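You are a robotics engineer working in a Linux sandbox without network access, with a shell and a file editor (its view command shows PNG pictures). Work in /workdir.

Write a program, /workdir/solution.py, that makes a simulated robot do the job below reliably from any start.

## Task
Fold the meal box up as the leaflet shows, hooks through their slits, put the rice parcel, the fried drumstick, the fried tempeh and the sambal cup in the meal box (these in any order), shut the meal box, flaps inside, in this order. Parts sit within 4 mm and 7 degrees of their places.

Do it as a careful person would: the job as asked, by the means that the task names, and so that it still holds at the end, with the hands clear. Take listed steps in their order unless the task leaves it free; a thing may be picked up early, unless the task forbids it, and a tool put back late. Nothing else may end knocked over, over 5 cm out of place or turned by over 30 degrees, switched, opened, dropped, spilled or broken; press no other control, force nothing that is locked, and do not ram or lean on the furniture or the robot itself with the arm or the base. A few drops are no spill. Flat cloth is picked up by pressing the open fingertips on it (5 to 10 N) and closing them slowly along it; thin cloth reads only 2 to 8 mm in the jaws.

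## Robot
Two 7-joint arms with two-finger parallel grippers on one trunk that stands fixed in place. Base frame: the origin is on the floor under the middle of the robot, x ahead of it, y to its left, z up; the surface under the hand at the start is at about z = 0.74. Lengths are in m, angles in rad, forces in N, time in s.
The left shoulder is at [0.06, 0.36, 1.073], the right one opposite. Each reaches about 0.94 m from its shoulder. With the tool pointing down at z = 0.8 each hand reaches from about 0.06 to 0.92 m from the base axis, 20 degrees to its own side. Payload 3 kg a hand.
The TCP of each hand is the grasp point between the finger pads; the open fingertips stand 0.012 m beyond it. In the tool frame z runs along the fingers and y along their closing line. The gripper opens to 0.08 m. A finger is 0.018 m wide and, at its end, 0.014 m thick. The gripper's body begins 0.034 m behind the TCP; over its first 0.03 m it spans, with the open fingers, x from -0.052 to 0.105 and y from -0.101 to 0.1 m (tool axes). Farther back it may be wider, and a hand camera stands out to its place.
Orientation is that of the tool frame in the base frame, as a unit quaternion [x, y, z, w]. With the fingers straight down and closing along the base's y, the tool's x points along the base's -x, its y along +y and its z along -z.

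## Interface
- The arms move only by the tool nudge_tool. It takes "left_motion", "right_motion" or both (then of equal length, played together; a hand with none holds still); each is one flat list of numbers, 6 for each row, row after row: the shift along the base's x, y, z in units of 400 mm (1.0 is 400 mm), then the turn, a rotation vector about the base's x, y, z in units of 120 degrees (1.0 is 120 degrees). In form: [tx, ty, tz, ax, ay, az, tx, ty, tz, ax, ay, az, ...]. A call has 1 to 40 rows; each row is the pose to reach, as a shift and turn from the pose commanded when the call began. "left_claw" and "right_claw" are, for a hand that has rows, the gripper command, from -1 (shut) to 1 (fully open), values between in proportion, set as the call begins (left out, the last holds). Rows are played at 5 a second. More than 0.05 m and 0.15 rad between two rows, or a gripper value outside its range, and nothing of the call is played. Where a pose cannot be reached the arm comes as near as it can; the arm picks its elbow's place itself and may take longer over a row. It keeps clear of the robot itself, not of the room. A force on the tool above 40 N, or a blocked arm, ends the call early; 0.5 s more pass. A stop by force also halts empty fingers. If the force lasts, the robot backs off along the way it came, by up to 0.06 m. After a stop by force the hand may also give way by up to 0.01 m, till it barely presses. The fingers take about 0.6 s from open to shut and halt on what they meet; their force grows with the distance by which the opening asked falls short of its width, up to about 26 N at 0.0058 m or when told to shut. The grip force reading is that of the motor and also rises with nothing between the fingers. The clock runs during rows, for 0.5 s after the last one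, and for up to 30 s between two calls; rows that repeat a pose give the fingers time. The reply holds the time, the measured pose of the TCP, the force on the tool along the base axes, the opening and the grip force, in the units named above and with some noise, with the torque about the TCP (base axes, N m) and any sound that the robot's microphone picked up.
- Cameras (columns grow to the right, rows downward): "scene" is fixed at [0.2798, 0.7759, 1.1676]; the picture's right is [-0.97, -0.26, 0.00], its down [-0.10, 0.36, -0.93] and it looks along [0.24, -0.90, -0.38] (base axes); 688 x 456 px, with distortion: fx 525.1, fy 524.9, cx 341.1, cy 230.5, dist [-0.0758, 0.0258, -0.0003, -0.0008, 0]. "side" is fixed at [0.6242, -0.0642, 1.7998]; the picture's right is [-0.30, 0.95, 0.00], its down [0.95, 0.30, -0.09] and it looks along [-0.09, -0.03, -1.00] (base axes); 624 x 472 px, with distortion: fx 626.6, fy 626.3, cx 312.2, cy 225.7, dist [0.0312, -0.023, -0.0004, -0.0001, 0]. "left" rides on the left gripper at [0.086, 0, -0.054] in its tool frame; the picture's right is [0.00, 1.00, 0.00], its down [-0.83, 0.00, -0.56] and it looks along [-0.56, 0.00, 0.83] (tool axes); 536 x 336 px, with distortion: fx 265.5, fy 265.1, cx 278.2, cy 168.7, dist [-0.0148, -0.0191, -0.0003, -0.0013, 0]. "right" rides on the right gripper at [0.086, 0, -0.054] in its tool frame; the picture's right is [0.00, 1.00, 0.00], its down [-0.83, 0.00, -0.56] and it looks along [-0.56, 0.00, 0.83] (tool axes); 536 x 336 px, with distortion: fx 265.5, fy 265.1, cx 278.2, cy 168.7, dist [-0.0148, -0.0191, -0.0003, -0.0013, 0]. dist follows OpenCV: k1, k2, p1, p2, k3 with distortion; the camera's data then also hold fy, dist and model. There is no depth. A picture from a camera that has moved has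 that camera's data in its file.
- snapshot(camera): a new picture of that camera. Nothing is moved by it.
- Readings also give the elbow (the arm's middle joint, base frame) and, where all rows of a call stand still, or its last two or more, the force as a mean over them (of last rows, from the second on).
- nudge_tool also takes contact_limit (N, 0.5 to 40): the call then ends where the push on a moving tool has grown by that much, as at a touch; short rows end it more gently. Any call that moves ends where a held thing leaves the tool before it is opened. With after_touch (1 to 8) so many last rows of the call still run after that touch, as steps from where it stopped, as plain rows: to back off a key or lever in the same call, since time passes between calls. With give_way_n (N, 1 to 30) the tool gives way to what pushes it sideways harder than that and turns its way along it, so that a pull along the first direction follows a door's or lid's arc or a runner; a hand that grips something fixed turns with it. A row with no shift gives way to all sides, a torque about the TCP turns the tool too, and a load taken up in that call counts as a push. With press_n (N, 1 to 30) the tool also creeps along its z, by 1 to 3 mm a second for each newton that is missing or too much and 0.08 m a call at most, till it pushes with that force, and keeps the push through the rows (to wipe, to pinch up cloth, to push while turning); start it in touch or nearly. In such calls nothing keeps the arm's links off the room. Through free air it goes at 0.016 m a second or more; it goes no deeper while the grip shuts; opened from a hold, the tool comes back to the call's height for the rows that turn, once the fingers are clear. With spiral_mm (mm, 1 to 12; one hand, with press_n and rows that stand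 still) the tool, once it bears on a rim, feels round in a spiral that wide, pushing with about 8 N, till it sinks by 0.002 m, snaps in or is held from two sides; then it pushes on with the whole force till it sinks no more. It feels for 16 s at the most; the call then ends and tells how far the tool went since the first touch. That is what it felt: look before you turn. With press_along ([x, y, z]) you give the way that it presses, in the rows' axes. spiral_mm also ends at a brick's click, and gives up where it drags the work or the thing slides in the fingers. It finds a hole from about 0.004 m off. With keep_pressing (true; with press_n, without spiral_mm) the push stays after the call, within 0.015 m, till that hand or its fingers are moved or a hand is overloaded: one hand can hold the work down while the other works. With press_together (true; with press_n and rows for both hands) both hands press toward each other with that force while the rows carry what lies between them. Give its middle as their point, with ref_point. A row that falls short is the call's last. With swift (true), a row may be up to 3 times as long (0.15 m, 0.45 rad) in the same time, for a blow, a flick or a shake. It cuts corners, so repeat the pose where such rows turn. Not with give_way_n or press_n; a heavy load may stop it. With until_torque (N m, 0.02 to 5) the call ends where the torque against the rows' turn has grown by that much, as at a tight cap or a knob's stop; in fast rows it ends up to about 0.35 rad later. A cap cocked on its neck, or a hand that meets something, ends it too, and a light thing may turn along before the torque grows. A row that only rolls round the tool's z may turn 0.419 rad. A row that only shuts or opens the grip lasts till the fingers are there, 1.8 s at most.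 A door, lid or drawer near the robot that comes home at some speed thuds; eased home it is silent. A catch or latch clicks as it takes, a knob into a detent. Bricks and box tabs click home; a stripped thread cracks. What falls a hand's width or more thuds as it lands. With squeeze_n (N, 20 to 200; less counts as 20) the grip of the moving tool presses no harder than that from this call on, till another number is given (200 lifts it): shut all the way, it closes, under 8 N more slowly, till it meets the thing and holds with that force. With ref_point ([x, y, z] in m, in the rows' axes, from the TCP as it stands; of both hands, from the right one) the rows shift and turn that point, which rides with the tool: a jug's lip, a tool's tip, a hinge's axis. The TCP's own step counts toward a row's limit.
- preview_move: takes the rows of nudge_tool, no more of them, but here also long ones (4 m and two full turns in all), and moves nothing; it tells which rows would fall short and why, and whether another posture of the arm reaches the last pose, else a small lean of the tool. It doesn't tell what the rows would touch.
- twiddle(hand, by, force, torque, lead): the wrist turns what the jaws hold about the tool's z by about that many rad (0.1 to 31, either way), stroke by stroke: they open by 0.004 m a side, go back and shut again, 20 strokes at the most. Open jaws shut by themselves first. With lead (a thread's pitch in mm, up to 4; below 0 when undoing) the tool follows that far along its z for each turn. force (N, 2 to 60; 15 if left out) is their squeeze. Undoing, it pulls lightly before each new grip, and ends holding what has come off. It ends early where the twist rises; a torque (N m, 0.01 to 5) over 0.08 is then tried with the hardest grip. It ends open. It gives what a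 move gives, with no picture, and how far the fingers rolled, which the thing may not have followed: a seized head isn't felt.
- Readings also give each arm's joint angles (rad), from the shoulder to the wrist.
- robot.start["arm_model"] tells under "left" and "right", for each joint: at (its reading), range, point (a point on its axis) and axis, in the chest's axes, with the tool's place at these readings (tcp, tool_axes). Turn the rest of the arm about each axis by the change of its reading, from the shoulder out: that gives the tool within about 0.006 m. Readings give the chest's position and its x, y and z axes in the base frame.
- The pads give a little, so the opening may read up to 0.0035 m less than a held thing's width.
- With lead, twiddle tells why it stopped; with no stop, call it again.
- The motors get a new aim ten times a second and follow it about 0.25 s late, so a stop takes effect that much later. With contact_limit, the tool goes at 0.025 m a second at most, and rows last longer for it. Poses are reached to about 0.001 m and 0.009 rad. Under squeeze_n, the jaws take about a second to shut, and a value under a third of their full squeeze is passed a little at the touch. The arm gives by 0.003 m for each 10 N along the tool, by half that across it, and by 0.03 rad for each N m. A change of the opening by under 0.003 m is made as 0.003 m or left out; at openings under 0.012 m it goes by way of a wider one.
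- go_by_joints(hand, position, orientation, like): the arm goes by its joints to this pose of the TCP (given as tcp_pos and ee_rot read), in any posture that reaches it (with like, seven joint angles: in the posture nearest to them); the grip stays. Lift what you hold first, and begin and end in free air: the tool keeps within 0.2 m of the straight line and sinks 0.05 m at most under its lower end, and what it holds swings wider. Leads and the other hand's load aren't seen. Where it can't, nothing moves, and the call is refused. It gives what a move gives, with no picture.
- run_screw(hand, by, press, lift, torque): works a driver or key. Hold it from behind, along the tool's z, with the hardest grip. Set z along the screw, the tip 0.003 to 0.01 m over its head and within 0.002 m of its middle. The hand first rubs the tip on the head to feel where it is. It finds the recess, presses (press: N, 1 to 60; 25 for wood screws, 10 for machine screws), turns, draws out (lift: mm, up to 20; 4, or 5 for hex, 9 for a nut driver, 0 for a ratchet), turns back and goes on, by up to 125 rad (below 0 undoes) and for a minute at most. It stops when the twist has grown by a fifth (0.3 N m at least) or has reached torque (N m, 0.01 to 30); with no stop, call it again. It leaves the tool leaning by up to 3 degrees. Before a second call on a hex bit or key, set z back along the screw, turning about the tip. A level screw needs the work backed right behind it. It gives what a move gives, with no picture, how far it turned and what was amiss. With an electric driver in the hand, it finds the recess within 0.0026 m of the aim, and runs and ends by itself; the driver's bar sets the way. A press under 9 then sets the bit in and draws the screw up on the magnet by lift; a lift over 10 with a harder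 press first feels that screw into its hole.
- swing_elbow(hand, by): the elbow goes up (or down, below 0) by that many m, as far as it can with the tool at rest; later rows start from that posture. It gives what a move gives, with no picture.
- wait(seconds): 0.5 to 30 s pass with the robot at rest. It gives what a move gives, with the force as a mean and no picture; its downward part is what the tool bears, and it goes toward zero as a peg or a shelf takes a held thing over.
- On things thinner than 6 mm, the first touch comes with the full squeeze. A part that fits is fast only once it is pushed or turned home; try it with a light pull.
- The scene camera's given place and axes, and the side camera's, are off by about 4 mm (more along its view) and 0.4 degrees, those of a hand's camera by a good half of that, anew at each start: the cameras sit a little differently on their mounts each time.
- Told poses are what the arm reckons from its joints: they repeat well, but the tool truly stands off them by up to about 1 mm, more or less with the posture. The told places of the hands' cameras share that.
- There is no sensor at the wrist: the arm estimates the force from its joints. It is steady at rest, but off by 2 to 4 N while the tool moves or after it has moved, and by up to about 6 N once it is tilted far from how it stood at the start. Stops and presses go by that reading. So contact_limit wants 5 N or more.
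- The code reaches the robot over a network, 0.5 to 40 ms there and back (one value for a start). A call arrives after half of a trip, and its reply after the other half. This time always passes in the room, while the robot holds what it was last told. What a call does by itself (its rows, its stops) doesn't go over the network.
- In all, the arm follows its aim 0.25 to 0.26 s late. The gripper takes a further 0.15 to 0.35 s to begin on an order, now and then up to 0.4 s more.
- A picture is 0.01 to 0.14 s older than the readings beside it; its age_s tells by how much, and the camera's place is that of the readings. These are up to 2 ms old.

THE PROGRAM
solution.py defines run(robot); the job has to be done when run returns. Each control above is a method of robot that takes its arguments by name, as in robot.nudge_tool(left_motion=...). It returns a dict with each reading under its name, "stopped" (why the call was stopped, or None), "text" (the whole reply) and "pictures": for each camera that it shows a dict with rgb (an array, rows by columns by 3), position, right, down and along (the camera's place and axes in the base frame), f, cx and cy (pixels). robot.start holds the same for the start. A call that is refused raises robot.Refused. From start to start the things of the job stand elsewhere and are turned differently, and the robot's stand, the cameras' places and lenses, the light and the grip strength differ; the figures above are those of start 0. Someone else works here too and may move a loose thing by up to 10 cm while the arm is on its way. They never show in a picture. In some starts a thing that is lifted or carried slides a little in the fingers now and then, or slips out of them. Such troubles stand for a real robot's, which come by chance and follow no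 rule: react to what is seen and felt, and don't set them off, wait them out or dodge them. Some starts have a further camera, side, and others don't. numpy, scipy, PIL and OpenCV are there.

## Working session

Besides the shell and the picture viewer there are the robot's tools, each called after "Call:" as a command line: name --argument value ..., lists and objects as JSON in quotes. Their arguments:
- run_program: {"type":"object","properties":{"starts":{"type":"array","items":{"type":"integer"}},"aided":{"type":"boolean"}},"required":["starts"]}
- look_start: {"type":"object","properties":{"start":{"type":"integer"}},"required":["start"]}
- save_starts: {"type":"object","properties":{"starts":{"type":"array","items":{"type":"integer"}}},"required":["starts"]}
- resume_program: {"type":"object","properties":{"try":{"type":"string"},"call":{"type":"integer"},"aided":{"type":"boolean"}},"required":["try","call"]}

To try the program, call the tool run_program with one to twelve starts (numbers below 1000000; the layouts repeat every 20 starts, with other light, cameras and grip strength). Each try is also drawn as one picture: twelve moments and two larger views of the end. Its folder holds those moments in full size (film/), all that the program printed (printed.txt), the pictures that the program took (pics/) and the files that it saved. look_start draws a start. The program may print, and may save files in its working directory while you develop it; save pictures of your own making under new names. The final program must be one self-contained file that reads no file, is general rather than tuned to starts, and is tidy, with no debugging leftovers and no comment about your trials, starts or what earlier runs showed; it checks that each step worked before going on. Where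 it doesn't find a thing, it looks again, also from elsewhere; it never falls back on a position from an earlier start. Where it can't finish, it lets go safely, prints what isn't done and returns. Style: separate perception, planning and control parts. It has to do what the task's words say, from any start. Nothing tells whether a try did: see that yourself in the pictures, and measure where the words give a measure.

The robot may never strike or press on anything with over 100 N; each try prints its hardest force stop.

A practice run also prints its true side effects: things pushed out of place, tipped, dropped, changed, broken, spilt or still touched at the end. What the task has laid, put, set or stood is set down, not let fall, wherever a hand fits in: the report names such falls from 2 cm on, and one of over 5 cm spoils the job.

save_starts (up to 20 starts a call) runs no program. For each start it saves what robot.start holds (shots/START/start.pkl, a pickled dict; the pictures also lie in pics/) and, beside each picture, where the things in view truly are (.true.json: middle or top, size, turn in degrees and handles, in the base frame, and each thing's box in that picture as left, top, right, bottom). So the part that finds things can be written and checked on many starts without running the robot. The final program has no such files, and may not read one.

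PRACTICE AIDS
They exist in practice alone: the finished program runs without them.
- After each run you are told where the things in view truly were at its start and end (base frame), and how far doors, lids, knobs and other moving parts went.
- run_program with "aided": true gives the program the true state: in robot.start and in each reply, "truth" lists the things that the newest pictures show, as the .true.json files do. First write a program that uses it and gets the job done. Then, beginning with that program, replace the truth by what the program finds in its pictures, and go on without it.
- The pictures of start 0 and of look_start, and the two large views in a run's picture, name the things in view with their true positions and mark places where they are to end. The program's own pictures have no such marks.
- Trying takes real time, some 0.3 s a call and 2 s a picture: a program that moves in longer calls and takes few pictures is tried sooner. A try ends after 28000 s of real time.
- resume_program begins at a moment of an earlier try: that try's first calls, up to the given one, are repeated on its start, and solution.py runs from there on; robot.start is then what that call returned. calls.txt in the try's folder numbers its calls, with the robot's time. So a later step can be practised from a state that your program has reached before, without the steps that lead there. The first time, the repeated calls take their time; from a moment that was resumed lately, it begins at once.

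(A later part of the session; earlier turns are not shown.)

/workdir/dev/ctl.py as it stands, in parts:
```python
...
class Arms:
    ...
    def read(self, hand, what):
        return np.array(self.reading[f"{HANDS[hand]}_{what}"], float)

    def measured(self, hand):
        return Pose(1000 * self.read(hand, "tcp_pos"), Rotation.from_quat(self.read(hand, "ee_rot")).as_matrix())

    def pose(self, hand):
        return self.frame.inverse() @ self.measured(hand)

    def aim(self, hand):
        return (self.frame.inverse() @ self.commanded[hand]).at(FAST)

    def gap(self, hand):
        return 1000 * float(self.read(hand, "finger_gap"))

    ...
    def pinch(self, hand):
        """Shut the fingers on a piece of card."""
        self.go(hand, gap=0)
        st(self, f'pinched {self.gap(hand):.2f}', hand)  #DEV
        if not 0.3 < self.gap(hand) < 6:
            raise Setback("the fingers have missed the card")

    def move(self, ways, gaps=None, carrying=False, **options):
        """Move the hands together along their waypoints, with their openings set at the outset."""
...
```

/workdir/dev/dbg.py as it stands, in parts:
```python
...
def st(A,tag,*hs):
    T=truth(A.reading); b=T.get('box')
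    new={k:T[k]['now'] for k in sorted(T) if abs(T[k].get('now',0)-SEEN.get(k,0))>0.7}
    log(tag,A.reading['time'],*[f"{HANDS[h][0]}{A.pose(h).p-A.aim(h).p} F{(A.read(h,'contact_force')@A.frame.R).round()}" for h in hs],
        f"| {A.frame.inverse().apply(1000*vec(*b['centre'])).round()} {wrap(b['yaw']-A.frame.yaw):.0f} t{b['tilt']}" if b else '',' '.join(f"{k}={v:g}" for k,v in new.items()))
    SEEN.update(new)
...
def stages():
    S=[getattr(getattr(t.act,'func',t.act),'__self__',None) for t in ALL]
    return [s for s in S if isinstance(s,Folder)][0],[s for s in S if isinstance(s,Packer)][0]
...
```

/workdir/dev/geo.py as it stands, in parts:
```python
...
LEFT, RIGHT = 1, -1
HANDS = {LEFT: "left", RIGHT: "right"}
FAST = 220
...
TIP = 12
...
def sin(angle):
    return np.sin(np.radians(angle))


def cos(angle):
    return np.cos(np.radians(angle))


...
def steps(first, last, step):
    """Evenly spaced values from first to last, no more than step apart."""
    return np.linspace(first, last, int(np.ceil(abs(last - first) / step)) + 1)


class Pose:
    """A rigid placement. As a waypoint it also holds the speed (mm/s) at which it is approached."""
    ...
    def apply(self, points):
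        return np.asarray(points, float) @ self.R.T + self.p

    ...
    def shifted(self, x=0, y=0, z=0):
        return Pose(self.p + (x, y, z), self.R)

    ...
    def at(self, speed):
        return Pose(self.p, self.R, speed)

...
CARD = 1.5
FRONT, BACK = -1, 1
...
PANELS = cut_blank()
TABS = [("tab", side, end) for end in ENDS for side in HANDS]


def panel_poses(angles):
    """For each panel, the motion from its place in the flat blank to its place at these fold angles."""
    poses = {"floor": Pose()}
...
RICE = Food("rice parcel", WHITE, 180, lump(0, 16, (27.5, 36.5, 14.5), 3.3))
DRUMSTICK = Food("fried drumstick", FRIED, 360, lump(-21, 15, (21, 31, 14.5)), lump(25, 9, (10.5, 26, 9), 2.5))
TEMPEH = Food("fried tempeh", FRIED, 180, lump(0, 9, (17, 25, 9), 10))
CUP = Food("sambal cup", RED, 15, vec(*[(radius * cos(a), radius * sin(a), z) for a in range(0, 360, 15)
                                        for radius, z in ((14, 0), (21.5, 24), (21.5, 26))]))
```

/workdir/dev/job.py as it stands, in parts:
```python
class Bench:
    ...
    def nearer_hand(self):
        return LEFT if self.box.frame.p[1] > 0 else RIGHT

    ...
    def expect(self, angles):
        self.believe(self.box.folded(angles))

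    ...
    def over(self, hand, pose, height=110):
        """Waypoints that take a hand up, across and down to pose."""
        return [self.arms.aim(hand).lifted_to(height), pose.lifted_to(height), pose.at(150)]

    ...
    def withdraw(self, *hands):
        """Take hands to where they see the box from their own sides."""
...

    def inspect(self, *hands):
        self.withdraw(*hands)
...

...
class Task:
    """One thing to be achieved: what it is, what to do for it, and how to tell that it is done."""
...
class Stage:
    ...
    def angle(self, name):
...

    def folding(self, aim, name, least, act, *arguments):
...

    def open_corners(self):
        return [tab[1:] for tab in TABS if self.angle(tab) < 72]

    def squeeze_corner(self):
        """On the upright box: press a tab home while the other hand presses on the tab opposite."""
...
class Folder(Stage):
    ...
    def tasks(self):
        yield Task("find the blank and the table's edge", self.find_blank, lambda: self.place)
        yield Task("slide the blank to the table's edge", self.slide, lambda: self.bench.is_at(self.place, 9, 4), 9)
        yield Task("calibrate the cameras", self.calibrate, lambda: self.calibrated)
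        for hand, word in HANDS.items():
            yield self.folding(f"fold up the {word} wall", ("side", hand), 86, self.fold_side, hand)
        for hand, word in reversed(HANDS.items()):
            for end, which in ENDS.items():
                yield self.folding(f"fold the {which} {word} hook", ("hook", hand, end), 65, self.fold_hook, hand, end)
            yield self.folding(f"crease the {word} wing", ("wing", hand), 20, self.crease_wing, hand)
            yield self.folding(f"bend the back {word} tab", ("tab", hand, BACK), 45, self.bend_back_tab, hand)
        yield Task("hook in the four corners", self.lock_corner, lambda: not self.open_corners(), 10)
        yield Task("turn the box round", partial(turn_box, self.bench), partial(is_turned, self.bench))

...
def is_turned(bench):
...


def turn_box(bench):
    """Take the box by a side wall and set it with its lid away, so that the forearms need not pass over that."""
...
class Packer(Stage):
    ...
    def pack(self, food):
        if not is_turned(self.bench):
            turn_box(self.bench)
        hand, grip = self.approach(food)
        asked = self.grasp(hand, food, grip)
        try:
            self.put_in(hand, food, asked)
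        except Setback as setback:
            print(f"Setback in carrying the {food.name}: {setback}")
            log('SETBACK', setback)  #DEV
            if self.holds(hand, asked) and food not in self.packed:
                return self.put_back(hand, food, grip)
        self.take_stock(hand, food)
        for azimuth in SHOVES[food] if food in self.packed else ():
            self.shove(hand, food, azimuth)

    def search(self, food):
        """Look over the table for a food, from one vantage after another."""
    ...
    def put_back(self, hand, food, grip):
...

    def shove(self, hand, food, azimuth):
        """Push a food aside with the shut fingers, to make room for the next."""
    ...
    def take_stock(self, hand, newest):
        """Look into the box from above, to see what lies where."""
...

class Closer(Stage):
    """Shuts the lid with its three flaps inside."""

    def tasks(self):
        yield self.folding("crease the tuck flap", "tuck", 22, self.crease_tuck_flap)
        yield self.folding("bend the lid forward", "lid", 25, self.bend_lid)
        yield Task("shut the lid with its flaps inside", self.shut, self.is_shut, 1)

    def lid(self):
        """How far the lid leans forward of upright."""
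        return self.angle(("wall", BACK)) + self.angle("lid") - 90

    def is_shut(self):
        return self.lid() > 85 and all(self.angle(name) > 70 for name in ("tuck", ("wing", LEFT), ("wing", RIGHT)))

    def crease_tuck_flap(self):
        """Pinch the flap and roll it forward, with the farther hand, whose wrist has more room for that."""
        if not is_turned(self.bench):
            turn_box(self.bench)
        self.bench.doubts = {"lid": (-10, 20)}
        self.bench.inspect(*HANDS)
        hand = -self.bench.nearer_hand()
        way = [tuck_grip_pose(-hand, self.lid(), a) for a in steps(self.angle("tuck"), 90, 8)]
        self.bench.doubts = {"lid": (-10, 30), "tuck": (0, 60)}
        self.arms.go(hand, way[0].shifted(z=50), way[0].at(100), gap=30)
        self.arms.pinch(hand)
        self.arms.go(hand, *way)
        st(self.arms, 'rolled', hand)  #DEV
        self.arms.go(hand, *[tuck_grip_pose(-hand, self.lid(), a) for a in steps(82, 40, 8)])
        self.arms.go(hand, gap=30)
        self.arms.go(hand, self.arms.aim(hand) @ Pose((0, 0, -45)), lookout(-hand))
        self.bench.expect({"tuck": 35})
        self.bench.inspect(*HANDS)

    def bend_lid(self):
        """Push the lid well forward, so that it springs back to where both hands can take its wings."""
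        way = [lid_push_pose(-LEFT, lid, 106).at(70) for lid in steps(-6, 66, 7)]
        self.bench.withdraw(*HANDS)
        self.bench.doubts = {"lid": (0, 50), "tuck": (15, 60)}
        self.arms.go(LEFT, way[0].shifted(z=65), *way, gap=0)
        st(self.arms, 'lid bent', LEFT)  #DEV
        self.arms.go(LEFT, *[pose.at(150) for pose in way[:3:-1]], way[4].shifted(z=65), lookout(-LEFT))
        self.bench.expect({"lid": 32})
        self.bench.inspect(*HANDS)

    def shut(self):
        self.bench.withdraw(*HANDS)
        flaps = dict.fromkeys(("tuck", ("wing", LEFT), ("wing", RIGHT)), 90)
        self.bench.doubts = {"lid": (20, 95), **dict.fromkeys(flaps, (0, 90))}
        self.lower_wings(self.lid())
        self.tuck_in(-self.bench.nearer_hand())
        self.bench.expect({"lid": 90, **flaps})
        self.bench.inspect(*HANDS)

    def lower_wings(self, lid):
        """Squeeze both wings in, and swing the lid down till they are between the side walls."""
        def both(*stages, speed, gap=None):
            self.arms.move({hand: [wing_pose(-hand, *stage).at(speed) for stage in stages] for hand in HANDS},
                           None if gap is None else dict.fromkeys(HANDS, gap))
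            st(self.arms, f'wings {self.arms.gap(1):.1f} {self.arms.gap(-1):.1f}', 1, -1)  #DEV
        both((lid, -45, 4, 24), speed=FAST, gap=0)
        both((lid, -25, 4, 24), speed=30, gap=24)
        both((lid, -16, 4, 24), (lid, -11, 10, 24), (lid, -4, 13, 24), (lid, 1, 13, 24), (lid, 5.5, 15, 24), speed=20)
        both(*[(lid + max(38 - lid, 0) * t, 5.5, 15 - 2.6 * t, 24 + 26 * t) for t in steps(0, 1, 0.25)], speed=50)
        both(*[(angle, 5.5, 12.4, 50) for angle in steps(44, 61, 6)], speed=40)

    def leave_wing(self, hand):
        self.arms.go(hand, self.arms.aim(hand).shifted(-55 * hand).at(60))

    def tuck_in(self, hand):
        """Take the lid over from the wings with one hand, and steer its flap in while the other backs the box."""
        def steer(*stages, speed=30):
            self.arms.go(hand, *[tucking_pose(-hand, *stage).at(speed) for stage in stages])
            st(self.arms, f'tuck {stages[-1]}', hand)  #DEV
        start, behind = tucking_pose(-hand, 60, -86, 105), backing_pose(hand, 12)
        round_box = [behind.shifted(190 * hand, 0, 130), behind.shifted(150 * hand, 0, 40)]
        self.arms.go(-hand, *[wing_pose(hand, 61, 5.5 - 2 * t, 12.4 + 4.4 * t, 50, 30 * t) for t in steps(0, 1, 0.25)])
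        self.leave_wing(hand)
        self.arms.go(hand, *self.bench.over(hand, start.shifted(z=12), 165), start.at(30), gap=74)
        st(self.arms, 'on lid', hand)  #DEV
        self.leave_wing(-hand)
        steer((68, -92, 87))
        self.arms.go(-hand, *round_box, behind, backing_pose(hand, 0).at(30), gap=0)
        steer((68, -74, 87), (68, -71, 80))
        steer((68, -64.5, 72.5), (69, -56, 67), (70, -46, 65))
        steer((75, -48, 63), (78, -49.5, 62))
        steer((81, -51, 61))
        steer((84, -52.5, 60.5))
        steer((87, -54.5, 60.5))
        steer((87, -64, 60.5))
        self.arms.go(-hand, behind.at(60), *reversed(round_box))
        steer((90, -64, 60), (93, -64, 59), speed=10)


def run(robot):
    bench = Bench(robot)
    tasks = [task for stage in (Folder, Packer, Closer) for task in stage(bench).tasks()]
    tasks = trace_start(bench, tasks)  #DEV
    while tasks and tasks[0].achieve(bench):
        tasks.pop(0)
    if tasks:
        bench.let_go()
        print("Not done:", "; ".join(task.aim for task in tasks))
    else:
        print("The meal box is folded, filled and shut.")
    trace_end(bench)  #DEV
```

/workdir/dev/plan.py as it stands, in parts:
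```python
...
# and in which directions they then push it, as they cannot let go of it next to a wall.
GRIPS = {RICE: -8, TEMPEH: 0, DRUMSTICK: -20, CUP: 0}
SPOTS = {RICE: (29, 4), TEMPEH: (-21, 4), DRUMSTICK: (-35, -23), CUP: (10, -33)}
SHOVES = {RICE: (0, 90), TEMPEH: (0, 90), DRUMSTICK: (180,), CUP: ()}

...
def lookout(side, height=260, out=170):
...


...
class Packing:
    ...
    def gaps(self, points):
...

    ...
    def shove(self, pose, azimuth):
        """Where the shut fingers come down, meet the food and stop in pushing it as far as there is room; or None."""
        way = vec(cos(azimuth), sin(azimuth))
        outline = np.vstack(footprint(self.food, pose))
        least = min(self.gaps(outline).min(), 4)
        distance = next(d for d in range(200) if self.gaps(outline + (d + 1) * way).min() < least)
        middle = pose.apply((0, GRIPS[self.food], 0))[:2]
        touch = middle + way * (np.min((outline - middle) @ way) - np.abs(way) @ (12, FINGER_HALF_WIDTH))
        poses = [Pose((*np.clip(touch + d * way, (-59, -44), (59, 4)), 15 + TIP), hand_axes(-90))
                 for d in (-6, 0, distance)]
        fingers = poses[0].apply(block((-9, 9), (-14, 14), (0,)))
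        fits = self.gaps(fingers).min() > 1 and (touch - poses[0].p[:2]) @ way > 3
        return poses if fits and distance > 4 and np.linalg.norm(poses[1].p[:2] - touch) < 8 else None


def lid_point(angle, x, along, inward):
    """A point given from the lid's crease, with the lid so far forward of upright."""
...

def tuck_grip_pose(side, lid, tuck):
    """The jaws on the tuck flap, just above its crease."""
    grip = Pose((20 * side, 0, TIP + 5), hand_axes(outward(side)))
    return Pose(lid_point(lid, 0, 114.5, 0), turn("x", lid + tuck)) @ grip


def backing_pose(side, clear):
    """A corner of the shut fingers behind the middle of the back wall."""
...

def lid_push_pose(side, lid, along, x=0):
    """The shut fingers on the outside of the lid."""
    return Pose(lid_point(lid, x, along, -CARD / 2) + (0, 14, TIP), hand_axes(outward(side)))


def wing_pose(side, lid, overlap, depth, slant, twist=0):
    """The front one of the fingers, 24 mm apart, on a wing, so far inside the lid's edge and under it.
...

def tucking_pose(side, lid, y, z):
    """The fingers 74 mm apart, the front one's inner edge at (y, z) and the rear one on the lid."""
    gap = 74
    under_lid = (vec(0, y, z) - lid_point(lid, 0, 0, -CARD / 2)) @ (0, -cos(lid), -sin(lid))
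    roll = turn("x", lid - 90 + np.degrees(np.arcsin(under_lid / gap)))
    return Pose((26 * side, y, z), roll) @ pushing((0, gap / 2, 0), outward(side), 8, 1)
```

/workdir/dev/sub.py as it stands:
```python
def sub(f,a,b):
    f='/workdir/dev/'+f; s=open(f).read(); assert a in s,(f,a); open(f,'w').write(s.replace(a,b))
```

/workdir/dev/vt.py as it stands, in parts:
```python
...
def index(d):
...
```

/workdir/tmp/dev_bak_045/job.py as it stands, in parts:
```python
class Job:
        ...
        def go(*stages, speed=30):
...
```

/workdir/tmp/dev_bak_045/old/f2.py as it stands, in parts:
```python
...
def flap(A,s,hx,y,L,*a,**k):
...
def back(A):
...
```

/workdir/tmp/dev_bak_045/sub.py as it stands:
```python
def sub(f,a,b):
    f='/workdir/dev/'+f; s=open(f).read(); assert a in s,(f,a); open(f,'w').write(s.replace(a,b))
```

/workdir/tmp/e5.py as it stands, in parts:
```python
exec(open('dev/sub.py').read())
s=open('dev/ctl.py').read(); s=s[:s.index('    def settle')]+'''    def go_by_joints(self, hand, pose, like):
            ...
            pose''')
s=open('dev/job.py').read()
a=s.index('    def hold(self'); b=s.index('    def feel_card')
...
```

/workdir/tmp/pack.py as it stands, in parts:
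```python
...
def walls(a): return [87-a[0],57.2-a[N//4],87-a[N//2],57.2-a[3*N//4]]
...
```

```bash
cd /workdir
python3 - <<'E'
exec(open('dev/sub.py').read())
s=open('dev/job.py').read()
a=s.index('class Closer(Stage):'); b=s.index('def run(robot):')
s=s[:a]+'''class Closer(Stage):
    """Shuts the lid with its three flaps inside."""

    def tasks(self):
        yield self.hooking("hook in any corner that has come loose", self.squeeze_corner)
        yield self.folding("crease the tuck flap", "tuck", 22, self.crease_tuck_flap)
        yield self.folding("bend the lid forward", "lid", 25, self.bend_lid)
        yield Task("shut the lid with its flaps inside", self.shut, self.is_shut, 6)

    def lid(self):
        """How far the lid leans forward of upright."""
        return self.angle(("wall", BACK)) + self.angle("lid") - 90

    def are_in(self, *flaps):
        return all(self.angle(flap) > 70 for flap in flaps)

    def is_shut(self):
        return self.lid() > 87.5 and self.are_in("tuck", *WINGS) and not self.open_corners()

    def crease_tuck_flap(self):
        """Pinch the flap and roll it forward, with the farther hand, whose wrist has more room for that."""
        if not is_turned(self.bench):
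            turn_box(self.bench)
        self.bench.doubts = {"lid": (-10, 20)}
        self.bench.inspect(*HANDS)
        hand = -self.bench.nearer_hand()
        way = [tuck_grip_pose(-hand, self.lid(), a) for a in steps(self.angle("tuck"), 90, 8)]
        self.bench.doubts = {"lid": (-10, 30), "tuck": (0, 60)}
        self.arms.go(hand, way[0].shifted(z=50), way[0].at(100), gap=30)
        self.arms.pinch(hand)
        self.arms.go(hand, *way)
        st(self.arms, 'rolled', hand)  #DEV
        self.arms.go(hand, *[tuck_grip_pose(-hand, self.lid(), a) for a in steps(82, 40, 8)])
        self.arms.go(hand, gap=30)
        self.arms.go(hand, self.arms.aim(hand) @ Pose((0, 0, -45)), lookout(-hand))
        self.bench.expect({"tuck": 35})
        self.bench.inspect(*HANDS)

    def bend_lid(self):
        """Push the lid well forward, so that it springs back to where both hands can take its wings."""
        way = [lid_push_pose(-LEFT, lid).at(70) for lid in steps(-6, 66, 7)]
        self.bench.withdraw(*HANDS)
        self.bench.doubts = {"lid": (0, 50), "tuck": (15, 60)}
        self.arms.go(LEFT, way[0].shifted(z=65), *way, gap=0)
        st(self.arms, 'lid bent', LEFT)  #DEV
        self.arms.go(LEFT, *[pose.at(150) for pose in way[:3:-1]], way[4].shifted(z=65), lookout(-LEFT))
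        self.bench.expect({"lid": 32})
        self.bench.inspect(*HANDS)

    def shut(self):
        """Take up the shutting from wherever the lid and its flaps stand."""
        hand = -self.bench.nearer_hand()
        self.bench.doubts = dict.fromkeys(WINGS, (0, 60 if self.lid() < 65 else 20))
        self.bench.inspect(*HANDS)
        if self.open_corners():
            return self.squeeze_corner()
        self.bench.doubts = {"lid": (20, 95), "tuck": (20, 60), **dict.fromkeys(WINGS, (0, 20))}
        if self.lid() < 44:
            self.lower_wings(self.lid())
            self.take_lid_over(hand)
            self.tuck_in(hand)
        elif not self.are_in(*WINGS):
            self.lift_lid(hand, 25)
            return self.bench.inspect(*HANDS)
        elif not self.are_in("tuck"):
            self.lift_lid(hand, 66)
            self.tuck_in(hand)
        else:
            self.arms.go(hand, *self.bench.over(hand, tucking_pose(-hand, self.lid() - 8, -68, 64), 165), gap=74)
        self.steer(hand, (88, -64, 60.5), (90.3, -64, 60), speed=10)
        self.bench.expect(dict.fromkeys(("lid", "tuck", *WINGS), 90))
        self.bench.inspect(*HANDS)

    def lower_wings(self, lid):
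        """Squeeze both wings in, and swing the lid down till they are between the side walls."""
        def both(*stages, speed, gap=None):
            self.arms.move({hand: [wing_pose(-hand, *stage).at(speed) for stage in stages] for hand in HANDS},
                           None if gap is None else dict.fromkeys(HANDS, gap))
            st(self.arms, f'wings {self.arms.gap(1):.1f} {self.arms.gap(-1):.1f}', 1, -1)  #DEV
        both((lid, -45, 4, 24), speed=FAST, gap=0)
        both((lid, -25, 4, 24), speed=30, gap=24)
        both((lid, -16, 4, 24), (lid, -11, 10, 24), (lid, -4, 13, 24), (lid, 1, 13, 24), (lid, 5.5, 15, 24), speed=20)
        both(*[(lid + max(38 - lid, 0) * t, 5.5, 15 - 2.6 * t, 24 + 26 * t) for t in steps(0, 1, 0.25)], speed=50)
        both(*[(angle, 5.5, 12.4, 50) for angle in steps(44, 61, 6)], speed=40)

    def take_lid_over(self, hand):
        """One hand goes from its wing onto the lid, while the other keeps the lid from springing back."""
        start = tucking_pose(-hand, 60, -86, 105)
        self.arms.go(-hand, *[wing_pose(hand, 61, 5.5 - 2 * t, 12.4 + 4.4 * t, 50, 30 * t) for t in steps(0, 1, 0.25)])
        self.arms.go(hand, self.arms.aim(hand).shifted(-55 * hand).at(60))
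        self.arms.go(hand, *self.bench.over(hand, start.shifted(z=12), 165), start.at(30), gap=74)
        st(self.arms, 'on lid', hand)  #DEV
        self.arms.go(-hand, self.arms.aim(-hand).shifted(55 * hand).at(60))

    def steer(self, hand, *stages, speed=30):
        self.arms.go(hand, *[tucking_pose(-hand, *stage).at(speed) for stage in stages])
        st(self.arms, f'tuck {stages[-1]}', hand)  #DEV

    def tuck_in(self, hand):
        """The front finger steers the flap in as the rear one lowers the lid; the other hand backs the box."""
        behind = backing_pose(hand, 12)
        round_box = [behind.shifted(190 * hand, 0, 130), behind.shifted(150 * hand, 0, 40)]
        self.steer(hand, (68, -92, 87))
        self.arms.go(-hand, *round_box, behind, backing_pose(hand, 0).at(30), gap=0)
        self.steer(hand, (68, -74, 87), (68, -71, 80), (68, -64.5, 72.5), (69, -56, 67), (70, -46, 65))
        self.steer(hand, (75, -48, 63), (78, -49.5, 62), (81, -51, 61))
        self.steer(hand, (84, -52.5, 60.5), (87, -54.5, 60.5), (87, -64, 60.5))
        self.arms.go(-hand, behind.at(60), *reversed(round_box))

    def lift_lid(self, hand, last):
        """Raise the lid by friction on the edge of its flap."""
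        edges = {lid: tuck_edge(lid, self.angle("tuck")) for lid in steps(self.lid(), last, 6)}
        way = [tucking_pose(-hand, lid - 4, y + 3, z - 6).at(25) for lid, (_, y, z) in edges.items()]
        self.arms.go(hand, *self.bench.over(hand, way[0].shifted(y=-12, z=4), 180), *way, gap=74)
        st(self.arms, 'lifted', hand)  #DEV


'''+s[b:]
open('dev/job.py','w').write(s)
sub('job.py','''    def open_corners(self):''','''    def hooking(self, aim, act):
        return Task(aim, act, lambda: not self.open_corners(), 10)

    def open_corners(self):''')
sub('job.py','Task("hook in the four corners", self.lock_corner, lambda: not self.open_corners(), 10)','self.hooking("hook in the four corners", self.lock_corner)')
sub('geo.py','''for side in HANDS]


def panel_poses''','''for side in HANDS]
WINGS = [("wing", side) for side in HANDS]


def panel_poses''')
sub('plan.py','''def lid_push_pose(side, lid, along, x=0):''','''def lid_push_pose(side, lid):''')
sub('plan.py','''lid_point(lid, x, along, -CARD / 2) + (0, 14, TIP)''','''lid_point(lid, 0, 106, -CARD / 2) + (0, 14, TIP)''')
sub('plan.py','''def tuck_grip_pose(''','''def tuck_edge(lid, tuck):
    return lid_point(lid, 0, 114.5 + 28 * cos(tuck), 28 * sin(tuck))


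def tuck_grip_pose(''')
sub('plan.py','RICE: -8,','RICE: -4,')
sub('plan.py','''        least = min(self.gaps(outline).min(), 4)
        distance = next(d for d in range(200) if self.gaps(outline + (d + 1) * way).min() < least)
        middle = pose.apply((0, GRIPS[self.food], 0))[:2]
''','''        middle = pose.apply((0, GRIPS[self.food], 0))[:2]
        # Only the middle half of its breadth needs a free way; the rest may brush past its neighbours.
        core = (outline + middle + np.outer((outline - middle) @ way, way)) / 2
        distance = next(d for d in range(200) if self.gaps(core + (d + 1) * way).min() < min(d - 4, 4))
''')
sub('job.py','''                return self.put_back(hand, food, grip)
        self.take_stock(hand, food)
        for azimuth in SHOVES[food] if food in self.packed else ():
            self.shove(hand, food, azimuth)
''','''                self.put_back(hand, food, grip)
        self.take_stock(hand, food)
        for each, azimuth in SHOVES:
            if each in self.packed and CUP not in self.packed:
                self.shove(hand, each, azimuth)
''')
sub('plan.py','SHOVES = {RICE: (0, 90), TEMPEH: (0, 90), DRUMSTICK: (180,), CUP: ()}','SHOVES = (RICE, 0), (RICE, 90), (TEMPEH, 0), (TEMPEH, 90), (DRUMSTICK, 180)')
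E
cat dev/x8.py | head -40
```

```text
def setup(robot):
    B = Bench(robot); S=[s(B) for s in (Folder, Packer, Closer)]
    trace_start(B, [t for s in S for t in s.tasks()]); return B,B.arms,*S
def run(robot):
    B,A,F,P,C=setup(robot)
    def tabs(tag,h):
        log('##',tag); A.go(h,*P.over_lid(h,lookout(B.side_of(h))),gap=80)
        B.doubts={("tab", s, e): (35, 90) for s in HANDS for e in ENDS}; B.look(*HANDS)
    h,g=P.approach(RICE); a=P.grasp(h,RICE,g); sh=SHOVES.pop(RICE); P.put_in(h,RICE,a); SHOVES[RICE]=sh
    start=Pose((-18,12,33),hand_axes(-90,8))
    A.go(h,start.shifted(z=57),gap=0); A.go(h,start.at(50),start.shifted(26).at(20)); A.go(h,start.shifted(22),start.shifted(22,0,57).at(80))
    tabs('shove',h); log(ferr(RICE,B.box.frame))
    h,g=P.approach(CUP); a=P.grasp(h,CUP,g); SPOTS[CUP]=(-25,-5); P.put_in(h,CUP,a)
    cup=P.packed[CUP]; at=lambda y:Pose((cup.p[0],y,33),hand_axes(-90,5))
    A.go(h,at(-42).shifted(z=55),gap=14); A.go(h,at(-42).at(50))
    for y in (-30,-20,-10,0,9): A.go(h,at(y).at(15)); log(y,ferr(CUP,B.box.frame),TR['sambal cup'].get('tilt'))
    A.go(h,at(0),at(0).shifted(z=55).at(80))
    tabs('cup',h)
    h=LEFT
    for y in (-17,):
      at=lambda x:Pose((x,y,30),hand_axes(-90,0)@turn('x',0))
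      at=lambda x:Pose((x,y,30),hand_axes(-90-35,0))
      A.go(h,*P.over_lid(h,at(-52)),gap=0)
      for x in range(-60,-70,-1): A.go(h,at(x).at(10)); st(A,f'x{x}',h)
      A.go(h,at(-52))
      tabs('hook',h)
    # the top of a side wall pushed outward
    h=RIGHT; at=lambda x:Pose((x,0,62),hand_axes(-90,0))
    A.go(h,*P.over_lid(h,at(60)),gap=0)
    for x in range(68,78,1): A.go(h,at(x).at(10)); st(A,f'x{x}',h)
    A.go(h,at(60)); tabs('wall',h)
```

```bash
cd /workdir && cat > dev/x11.py <<'E'
ts0=trace_start
def trace_start(B,tasks):
    t=ts0(B,tasks); B.arms.commanded={h:B.arms.measured(h) for h in HANDS}
    B.doubts={"lid": (20, 95), "tuck": (20, 60), **dict.fromkeys(WINGS, (0, 20))}
    B.expect(dict.fromkeys(("lid", "tuck", *WINGS), 90)); B.inspect(*HANDS)
    return tasks[-1:]
E
python3 dev/mk.py && python3 dev/fake.py 10 | tail -2; python3 dev/mk.py x11.py 053_start2@21; tail -6 runs/053_start2/calls.txt
```

```text
The meal box is folded, filled and shut.
calls 239 pics 93 time 588.9
resume /workdir/runs/053_start2 479 809.9 s wait

507 854.4 s go_by_joints
508 855.4 s wait
509 855.4 s snapshot
510 855.5 s snapshot
511 856.4 s snapshot
512 856.5 s snapshot
```

Call:
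resume_program --try "053_start2" --call 508 --aided true

```text
start 2: the program ran to its end; ended at 1077 s after 123 calls; force stops 1, the hardest at 40 N; side effects: none; picture: runs/055_start2/film.png
truly, at the start (base frame, m): meal box middle [0.573, -0.093, 0.741], turned -97.0 degrees; rice parcel middle [0.581, -0.472, 0.76], turned 44.0 degrees; meal box inside top [0.573, -0.093, 0.741], turned -97.0 degrees; fried drumstick middle [0.711, 0.249, 0.759], turned 64.0 degrees; fried tempeh middle [0.797, 0.216, 0.753], turned 50.0 degrees; sambal cup middle [0.652, -0.536, 0.757], turned 48.0 degrees; meal box back right hook middle [0.632, -0.237, 0.741], turned to 0.0 degrees (shut 90.0, open 0.0); meal box right wall middle [0.558, -0.21, 0.741], turned to 0.0 degrees (shut 90.0, open 0.0); meal box back right corner tab middle [0.644, -0.212, 0.741], turned to 0.0 degrees (shut 90.0, open 0.0); pink tray middle [0.611, -0.499, 0.746], turned 48.0 degrees; meal box front right hook middle [0.481, -0.218, 0.741], turned to 0.0 degrees (shut 90.0, open 0.0); meal box left wall middle [0.588, 0.023, 0.741], turned to 0.0 degrees (shut 90.0, open 0.0); meal box front left hook middle [0.515, 0.051, 0.741], turned to 0.0 degrees (shut 90.0, open 0.0); meal box back left hook middle [0.666, 0.031, 0.741], turned to 0.0 degrees (shut 90.0, open 0.0); meal box front left corner tab middle [0.503, 0.026, 0.741], turned to 0.0 degrees (shut 90.0, open 0.0); meal box front right corner tab middle [0.475, -0.19, 0.741], turned to 0.0 degrees (shut 90.0, open 0.0)
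truly, at the end (base frame, m): meal box middle [0.511, -0.003, 0.741], turned -94.0 degrees; rice parcel middle [0.522, -0.051, 0.757], turned 89.0 degrees; meal box inside top [0.511, -0.003, 0.741], turned -94.0 degrees; fried drumstick middle [0.52, 0.047, 0.756], turned 71.0 degrees; fried tempeh middle [0.541, -0.004, 0.75], turned -4.0 degrees; sambal cup middle [0.478, -0.004, 0.754], turned 28.0 degrees; meal box right lid wing middle [0.51, -0.089, 0.819], turned to 86.1 degrees (shut 90.0, open 0.0); meal box left lid wing middle [0.521, 0.083, 0.819], turned to 86.2 degrees (shut 90.0, open 0.0); meal box tuck flap middle [0.46, 0.0, 0.849], turned to 66.2 degrees (shut 90.0, open 0.0); meal box lid middle [0.52, -0.004, 0.827], turned to 58.8 degrees (shut 90.0, open 0.0); meal box right wall middle [0.506, -0.091, 0.77], turned to 89.6 degrees (shut 90.0, open 0.0); meal box left wall middle [0.517, 0.085, 0.77], turned to 89.6 degrees (shut 90.0, open 0.0); meal box back right corner tab middle [0.545, -0.096, 0.768], turned to 89.5 degrees (shut 90.0, open 0.0); meal box back left corner tab middle [0.556, 0.084, 0.768], turned to 90.0 degrees (shut 90.0, open 0.0); meal box front left corner tab middle [0.477, 0.09, 0.768], turned to 89.4 degrees (shut 90.0, open 0.0); meal box front right corner tab middle [0.466, -0.091, 0.768], turned to 89.2 degrees (shut 90.0, open 0.0)
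truly, parts that move: meal box back right hook turns from 90 (shut) to 0 (open) degrees: 0 at the start, -0.3 to 172 on the way, 87.9 at the end; meal box right wall turns from 90 (shut) to 0 (open) degrees: 0 at the start, 0 to 167.3 on the way, 89.6 at the end; meal box back right corner tab turns from 90 (shut) to 0 (open) degrees: 0 at the start, -0.1 to 122.8 on the way, 89.5 at the end; meal box front right hook turns from 90 (shut) to 0 (open) degrees: 0 at the start, -0.3 to 172 on the way, 87.5 at the end; meal box left wall turns from 90 (shut) to 0 (open) degrees: 0 at the start, 0 to 167.5 on the way, 89.6 at the end; meal box front left hook turns from 90 (shut) to 0 (open) degrees: 0 at the start, -0.1 to 172 on the way, 90.8 at the end; meal box back left hook turns from 90 (shut) to 0 (open) degrees: 0 at the start, -0.1 to 172 on the way, 88.1 at the end; meal box front left corner tab turns from 90 (shut) to 0 (open) degrees: 0 at the start, -0.2 to 90.7 on the way, 89.4 at the end
Not done: shut the lid with its flaps inside
```

```bash
cd /workdir && dev/L | cut -c1-170
```

```text
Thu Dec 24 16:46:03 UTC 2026
== /workdir/runs/055_start2
LOOK2 861.7 lr [553.1  -0.3] -87.0 a0.63 err[ 0.2 -0.9] 0.1 LID=81/79 RWG=90/86 BRT=86/90 FRT=87/90 LWG=89/89 BLT=85/90 FLT=85/90
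== 22 shut the lid with its flaps inside 861.7
LOOK4 868.4 lr [553.1  -0.4] -87.2 a0.63 err[ 0.3 -0.9] -0.0 RWG=89/86 BRT=85/90 FRT=87/90 LWG=89/89 BLT=86/90 FLT=86/90
lifted 874.2 l[-0.   0.1  0.2] F[ 0.  0. -1.] | [-1.  2.  1.] -1 t0 BLH=88.2 BW=89.9 FLH=90.9 FLT=90 FW=89.2 LID=64.8 LW=90.6 LWG=88.7 RWG=86.2 TF=51.1
tuck (68, -92, 87) 875.8 l[0.1 0.3 0. ] F[-0.  0. -1.] | [-1.  2.  1.] -1 t0 FRT=89.8 LID=68.1 TF=50.1
tuck (70, -46, 65) 883.7 l[-0.2 -0.   0.5] F[ 1. -3.  2.] | [-1.  2.  1.] -2 t0 BRH=87.9 BRT=89.9 LID=69.7 TF=112.2
tuck (81, -51, 61) 884.8 l[-0.2  1.5  2.7] F[-1.  2.  5.] | [-1. -0.  1.] -2 t0 LID=74.1 TF=110.6
tuck (87, -64, 60.5) 886.2 l[0.3 1.9 4.7] F[0. 2. 6.] | [ -1. -10.   1.] -1 t0 LID=74.9 TF=107.3
tuck (90.3, -64, 60) 889.2 l[0.5 1.8 6.8] F[-2. -1. 12.] | [ -1. -10.   1.] -1 t0 BLT=90.3
LOOK6 897.0 lr [547.1  -0.1] -88.6 a0.56 err[ 1.1 -0.9] 0.3 LID=68/65 TF=60/61 RWG=89/86 BRT=85/90 FRT=87/90 LWG=91/88 BLT=85/90 FLT=86/90
== 22 shut the lid with its flaps inside RETRY 897.0
LOOK8 903.7 lr [547.5  -0.2] -88.8 a0.57 err[ 1.2 -0.5] 0.1 LID=68/65 RWG=89/86 BRT=85/90 FRT=86/90 LWG=91/88 BLT=86/90 FLT=86/90
lifted 907.5 l[ 0.  -0.3  0.2] F[ 1. -1. -2.] | [-1.  2.  1.] -0 t0 LID=63.2 TF=64.9
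tuck (68, -92, 87) 909.0 l[-0.5 -0.2  0.5] F[0. 0. 1.] | [-1.  1.  1.] -0 t0 LID=66.6 TF=60.7
tuck (70, -46, 65) 916.9 l[-0.  -0.4  0.5] F[-1. -0. -1.] | [-1.  3.  1.] -0 t0 LID=69 LWG=87.9 TF=112.8
tuck (81, -51, 61) 918.0 l[0.4 1.  2.8] F[1. 3. 3.] | [-1.  1.  1.] -0 t0 LID=73.2 TF=110.4
tuck (87, -64, 60.5) 919.4 l[-0.1  2.5  4.2] F[-2.  3.  6.] | [-1. -9.  1.] -0 t0 LID=75 TF=106.9
tuck (90.3, -64, 60) 922.5 l[0.6 2.2 6.7] F[-3. -1. 12.] | [-1. -9.  1.] -0 t0 
LOOK10 930.6 lr [540.9  -0.5] -89.8 a0.56 err[ 0.5 -1.1] 0.2 LID=68/65 TF=62/63 RWG=89/86 BRT=85/90 FRT=87/90 LWG=90/88 BLT=85/90 FLT=86/90
== 22 shut the lid with its flaps inside RETRY 930.6
LOOK12 937.5 lr [540.7  -0.3] -89.8 a0.56 err[ 0.3 -1.3] 0.2 LID=68/65 RWG=89/86 BRT=85/90 FRT=87/90 LWG=90/88 BLT=86/90 FLT=85/90
lifted 941.2 l[ 1.1 -0.5  0.5] F[ 1. -1. -1.] | [-0.  1.  1.] -0 t0 LID=63 TF=66.8
tuck (68, -92, 87) 942.7 l[-0.  -0.3  0.2] F[-0.  0.  0.] | [-0.  0.  1.] -0 t0 LID=66.7 TF=62.7
tuck (70, -46, 65) 950.6 l[ 0.3 -0.4  0.5] F[ 0. -2.  1.] | [-1.  1.  1.] -0 t0 LID=68.3 TF=113.6
tuck (81, -51, 61) 951.7 l[-0.   2.1  2.9] F[0. 2. 4.] | [-1.  1.  1.] -0 t0 LID=72 TF=111.9
tuck (87, -64, 60.5) 953.1 l[-0.2  3.2  4.7] F[-0.  4.  7.] | [-1. -9.  1.] -0 t0 LID=73.5 TF=108.8
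tuck (90.3, -64, 60) 956.3 l[0.1 2.4 7.4] F[-3. -1. 12.] | [ -0. -10.   1.] -0 t0 LID=72.8 TF=109.6
LOOK14 962.2 lr [534.3  -0.3] -90.5 a0.56 err[ 0.3 -1.7] 0.1 LID=64/61 TF=64/64 RWG=88/86 BRT=85/90 FRT=86/90 LWG=89/87 BLT=85/90 FLT=86/90
== 22 shut the lid with its flaps inside RETRY 962.2
LOOK16 965.6 lr [534.3  -0.4] -90.4 a0.57 err[ 0.4 -1.7] 0.3 RWG=89/86 BRT=85/90 FRT=87/90 LWG=89/87 BLT=86/90 FLT=86/90
lifted 969.6 l[-0.3  0.5  0.1] F[-0.  2.  0.] | [-0.  2.  1.] -1 t0 LID=60.8 TF=65.4
tuck (68, -92, 87) 971.2 l[ 0.3  0.4 -0.2] F[-0.  1. -1.] | [-0. -1.  1.] 0 t0 LID=66.4 TF=64.2
tuck (70, -46, 65) 979.1 l[-0.7 -0.3  0.4] F[-0. -2.  0.] | [-0.  2.  1.] -1 t0 LID=68.2 LWG=87.2 TF=114.1
tuck (81, -51, 61) 980.2 l[0.1 1.6 3. ] F[-2.  3.  5.] | [-0.  1.  1.] -1 t0 LID=71.7 TF=112.3
tuck (87, -64, 60.5) 981.5 l[0.5 2.5 5. ] F[-0.  4.  7.] | [  1. -10.   1.] -1 t0 LID=73.1 TF=109.5
tuck (90.3, -64, 60) 984.6 l[0.6 2.2 7.7] F[-2.  0. 13.] | [  1. -10.   1.] -1 t0 LID=72.3 TF=110.4
LOOK18 989.2 lr [526.8  -1.8] -90.8 a0.57 err[ 0.8 -1.2] 0.3 LID=63/60 TF=65/65 RWG=89/86 BRT=86/90 FRT=87/90 LWG=89/87 BLT=86/90 FLT=85/90
== 22 shut the lid with its flaps inside RETRY 989.2
LOOK20 992.7 lr [526.9  -1.6] -90.9 a0.57 err[ 0.6 -1.1] 0.2 LID=63/60 RWG=88/86 BRT=85/90 FRT=86/90 LWG=89/87 BLT=85/90 FLT=86/90
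lifted 996.6 l[ 0.  -0.2  0.3] F[ 0. -0. -0.] | [-1.  1.  1.] -0 t0 LID=61 TF=65.7
tuck (68, -92, 87) 998.2 l[-0.1  0.5 -0.2] F[ 1.  1. -2.] | [-1.  0.  1.] -0 t0 LID=66.9
tuck (70, -46, 65) 1006.1 l[-0.2 -0.2  0.1] F[-1. -2.  1.] | [-1.  2.  1.] -0 t0 LID=68.9 LW=89.8 TF=114.5
tuck (81, -51, 61) 1007.2 l[0.1 1.9 3.1] F[1. 2. 3.] | [-1.  0.  1.] -0 t0 LID=71.7 TF=112
tuck (87, -64, 60.5) 1008.5 l[0.1 2.7 5.3] F[-1.  7.  8.] | [ -0. -10.   1.] -0 t0 LID=72.6 TF=110.1
tuck (90.3, -64, 60) 1011.6 l[0.2 1.9 7.8] F[-2.  1. 13.] | [ -0. -11.   1.] -0 t0 TF=112.3
LOOK22 1016.3 lr [519.5  -2.4] -92.0 a0.57 err[ 0.5 -1.5] 0.2 LID=63/60 TF=66/66 RWG=89/86 BRT=85/90 FRT=86/89 LWG=89/87 BLT=86/90 FLT=86/90
== 22 shut the lid with its flaps inside RETRY 1016.3
LOOK24 1019.7 lr [519.3  -2.3] -92.0 a0.55 err[ 0.4 -1.7] 0.2 RWG=88/86 BRT=85/90 FRT=87/89 LWG=88/87 BLT=86/90 FLT=86/90
lifted 1023.7 l[ 0.3 -0.  -0.2] F[1. 0. 0.] | [-0.  2.  1.] 0 t0 LID=60.9 TF=66
tuck (68, -92, 87) 1025.2 l[-0.3 -0.2  0. ] F[ 1.  1. -0.] | [-1.  1.  1.] 0 t0 LID=66.7
tuck (70, -46, 65) 1033.1 l[-0.2 -0.5  0.4] F[-1. -1. -1.] | [-1.  2.  1.] 0 t0 LID=68.4 LWG=86.4 TF=113.9
tuck (81, -51, 61) 1034.2 l[-0.3  2.1  3. ] F[1. 4. 4.] | [-1.  1.  1.] 0 t0 LID=72.2 TF=111.4
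tuck (87, -64, 60.5) 1035.5 l[0.4 2.4 4.4] F[-0.  4.  8.] | [  0. -10.   1.] 0 t0 LID=73.9 TF=108.5
tuck (90.3, -64, 60) 1038.6 l[0.6 2.3 7.3] F[-1. -2. 15.] | [  0. -10.   1.] 0 t0 LID=73 TF=110
LOOK26 1043.2 lr [510.2  -3.5] -93.3 a0.54 err[ 0.6 -0.8] 0.2 LID=62/59 TF=67/66 RWG=89/86 BRT=85/90 FRT=87/89 LWG=89/86 BLT=86/90 FLT=86/89
end 1043.2 | [-1.  1.  1.] -1 t0 LID=58.8 RW=89.6 TF=66.2
end+30 1076.8 | [-1.  1.  1.] -1 t0 
END 1076.8 LID=58.8 TF=66.2 RW=89.6 RWG=86.1 BW=90.5 BRT=89.5 BRH=87.9 FRT=89.2 FRH=87.5 LW=89.6 LWG=86.2 FW=88.7 BLT=90 BLH=88.1 FLT=89.4 FLH=90.8
```

```bash
cd /workdir
python3 - <<'E'
exec(open('dev/sub.py').read())
sub('plan.py','''def tucking_pose(side, lid, y, z):
    """The fingers 74 mm apart, the front one's inner edge at (y, z) and the rear one on the lid."""
    gap = 74
''','''def tucking_pose(side, gap, lid, y, z):
    """The fingers so far apart, the front one's inner edge at (y, z) and the rear one on the lid."""
''')
s=open('dev/job.py').read()
a=s.index('    def shut(self):'); b=s.index('    def lower_wings(')
s=s[:a]+'''    def shut(self):
        """Take up the shutting from wherever the lid and its flaps stand."""
        hand = -self.bench.nearer_hand()
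        self.bench.doubts = dict.fromkeys(WINGS, (0, 60 if self.lid() < 65 else 20))
        self.bench.inspect(*HANDS)
        if self.open_corners():
            return self.squeeze_corner()
        self.bench.doubts = {"lid": (20, 95), "tuck": (20, 66), **dict.fromkeys(WINGS, (0, 20))}
        if self.lid() < 44:
            self.lower_wings(self.lid())
            self.take_lid_over(hand)
            self.tuck_in(hand)
        elif not self.are_in(*WINGS):
            self.lift_lid(hand, 25)
            return self.bench.inspect(*HANDS)
        elif self.lid() < 78 or not self.are_in("tuck"):
            if self.lid() > 68:
                self.lift_lid(hand, 66)
            self.come_over_lid(hand)
            self.tuck_in(hand)
        else:
            self.arms.go(hand, *self.bench.over(hand, tucking_pose(-hand, 70, self.lid() - 8, -68, 64), 165), gap=70)
        self.steer(hand, 70, (85, -68, 61), (88, -68, 60.5), (90.3, -68, 60), speed=10)
        self.bench.expect(dict.fromkeys(("lid", "tuck", *WINGS), 90))
        self.bench.inspect(*HANDS)

'''+s[b:]
a=s.index('    def take_lid_over('); b=s.index('def run(robot):')
s=s[:a]+'''    def come_over_lid(self, hand):
        pose = tucking_pose(-hand, 56, 60, -86, 105)
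        self.arms.go(hand, *self.bench.over(hand, pose.shifted(z=12), 165), pose.at(30), gap=56)
        st(self.arms, 'on lid', hand)  #DEV

    def take_lid_over(self, hand):
        """One hand goes from its wing onto the lid, while the other keeps the lid from springing back."""
        self.arms.go(-hand, *[wing_pose(hand, 61, 5.5 - 2 * t, 12.4 + 4.4 * t, 50, 30 * t) for t in steps(0, 1, 0.25)])
        self.arms.go(hand, self.arms.aim(hand).shifted(-55 * hand).at(60))
        self.come_over_lid(hand)
        self.arms.go(-hand, self.arms.aim(-hand).shifted(55 * hand).at(60))

    def steer(self, hand, gap, *stages, speed=30):
        self.arms.go(hand, *[tucking_pose(-hand, gap, *stage).at(speed) for stage in stages], gap=gap)
        st(self.arms, f'tuck {stages[-1]} {self.arms.gap(hand):.1f}', hand)  #DEV

    def tuck_in(self, hand):
        """The front finger steers the flap in as the rear one lowers the lid; the other hand backs the box."""
        behind = backing_pose(hand, 12)
        round_box = [behind.shifted(190 * hand, 0, 130), behind.shifted(150 * hand, 0, 40)]
        self.steer(hand, 56, (68, -92, 87))
        self.arms.go(-hand, *round_box, behind, backing_pose(hand, 0).at(30), gap=0)
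        # The less the flap is creased, the harder it pushes back and the more the arms give.
        deepest = -41 - self.angle("tuck") / 10
        self.steer(hand, 56, (68, -74, 87), (68, -71, 80), (68, -64.5, 72.5), (69, -56, 67), (70, deepest, 65))
        self.steer(hand, 56, (75, -50, 62), (78, -52, 61.5))
        self.steer(hand, 56, (82, -54.5, 61))
        self.steer(hand, 70, (82, -68, 61), speed=20)
        self.arms.go(-hand, behind.at(60), *reversed(round_box))

    def lift_lid(self, hand, last):
        """Raise the lid by friction on the edge of its flap."""
        edges = {lid: tuck_edge(lid, self.angle("tuck")) for lid in steps(self.lid(), last, 6)}
        way = [tucking_pose(-hand, 74, lid - 4, y + 3, z - 6).at(25) for lid, (_, y, z) in edges.items()]
        self.arms.go(hand, *self.bench.over(hand, way[0].shifted(y=-12, z=4), 180), *way, way[-1].shifted(y=-8, z=20),
                     gap=74)
        st(self.arms, 'lifted', hand)  #DEV


'''+s[b:]
open('dev/job.py','w').write(s)
E
python3 dev/mk.py && dev/K T=19,20,21,22 | cut -c1-200
```

```text
L0 e340 at [470.   0.] slides 1 t601
    22 arms -2.00 (23, 5, 6) t591
L1 e340 at [470. -10.] slides 1 t622
    22 arms -2.00 (23, 5, 6) t613
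L2 e440 at [545. -15.] slides 2 t634
    22 arms -2.00 (23, 5, 6) t624
L3 e340 at [470.   0.] slides 1 t602
    22 arms -2.00 (23, 5, 6) t592
L4 e340 at [470.   0.] slides 2 t651
    22 arms -2.00 (23, 5, 6) t641
L5 e440 at [555.   0.] slides 2 t632
    22 arms -2.00 (23, 5, 6) t622
L6 e340 at [ 460. -120.] slides 2 t649
    22 arms -2.00 (23, 5, 6) t641
L7 e340 at [470.   0.] slides 2 t636
    22 arms -2.00 (23, 5, 6) t626
L8 e440 at [555.   0.] slides 1 t613
    22 arms -2.00 (23, 5, 6) t603
L9 e340 at [470.  -5.] slides 1 t613
    22 arms -2.00 (23, 5, 6) t603
L10 e440 at [555. -95.] slides 1 t601
    22 arms -2.00 (23, 5, 6) t593
L11 e340 at [ 470. -140.] slides 2 t651
    22 arms -2.00 (23, 5, 6) t641
L12 e440 at [535.  55.] slides 1 t598
    22 arms -2.00 (23, 6, 5) t591
L13 e390 at [ 515. -135.] slides 2 t639
    22 arms -2.00 (23, 5, 6) t631
L14 e390 at [505. -35.] slides 2 t631
    22 arms -2.00 (23, 5, 6) t622
L15 e440 at [ 510. -160.] slides 2 t636
    22 arms -2.00 (23, 5, 6) t627
L16 e390 at [ 510. -100.] slides 1 t599
    22 arms -2.00 (23, 5, 6) t592
L17 e440 at [555.   0.] slides 1 t620
    22 arms -2.00 (23, 5, 6) t608
L18 e390 at [520.   0.] slides 1 t613
    22 arms -2.00 (23, 5, 6) t603
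L19 e390 at [520. -35.] slides 2 t646
    22 arms -2.00 (23, 5, 6) t636
```

```bash
cd /workdir && python3 dev/mk.py x11.py 053_start2@21
```

```text
resume /workdir/runs/053_start2 479 809.9 s wait
```

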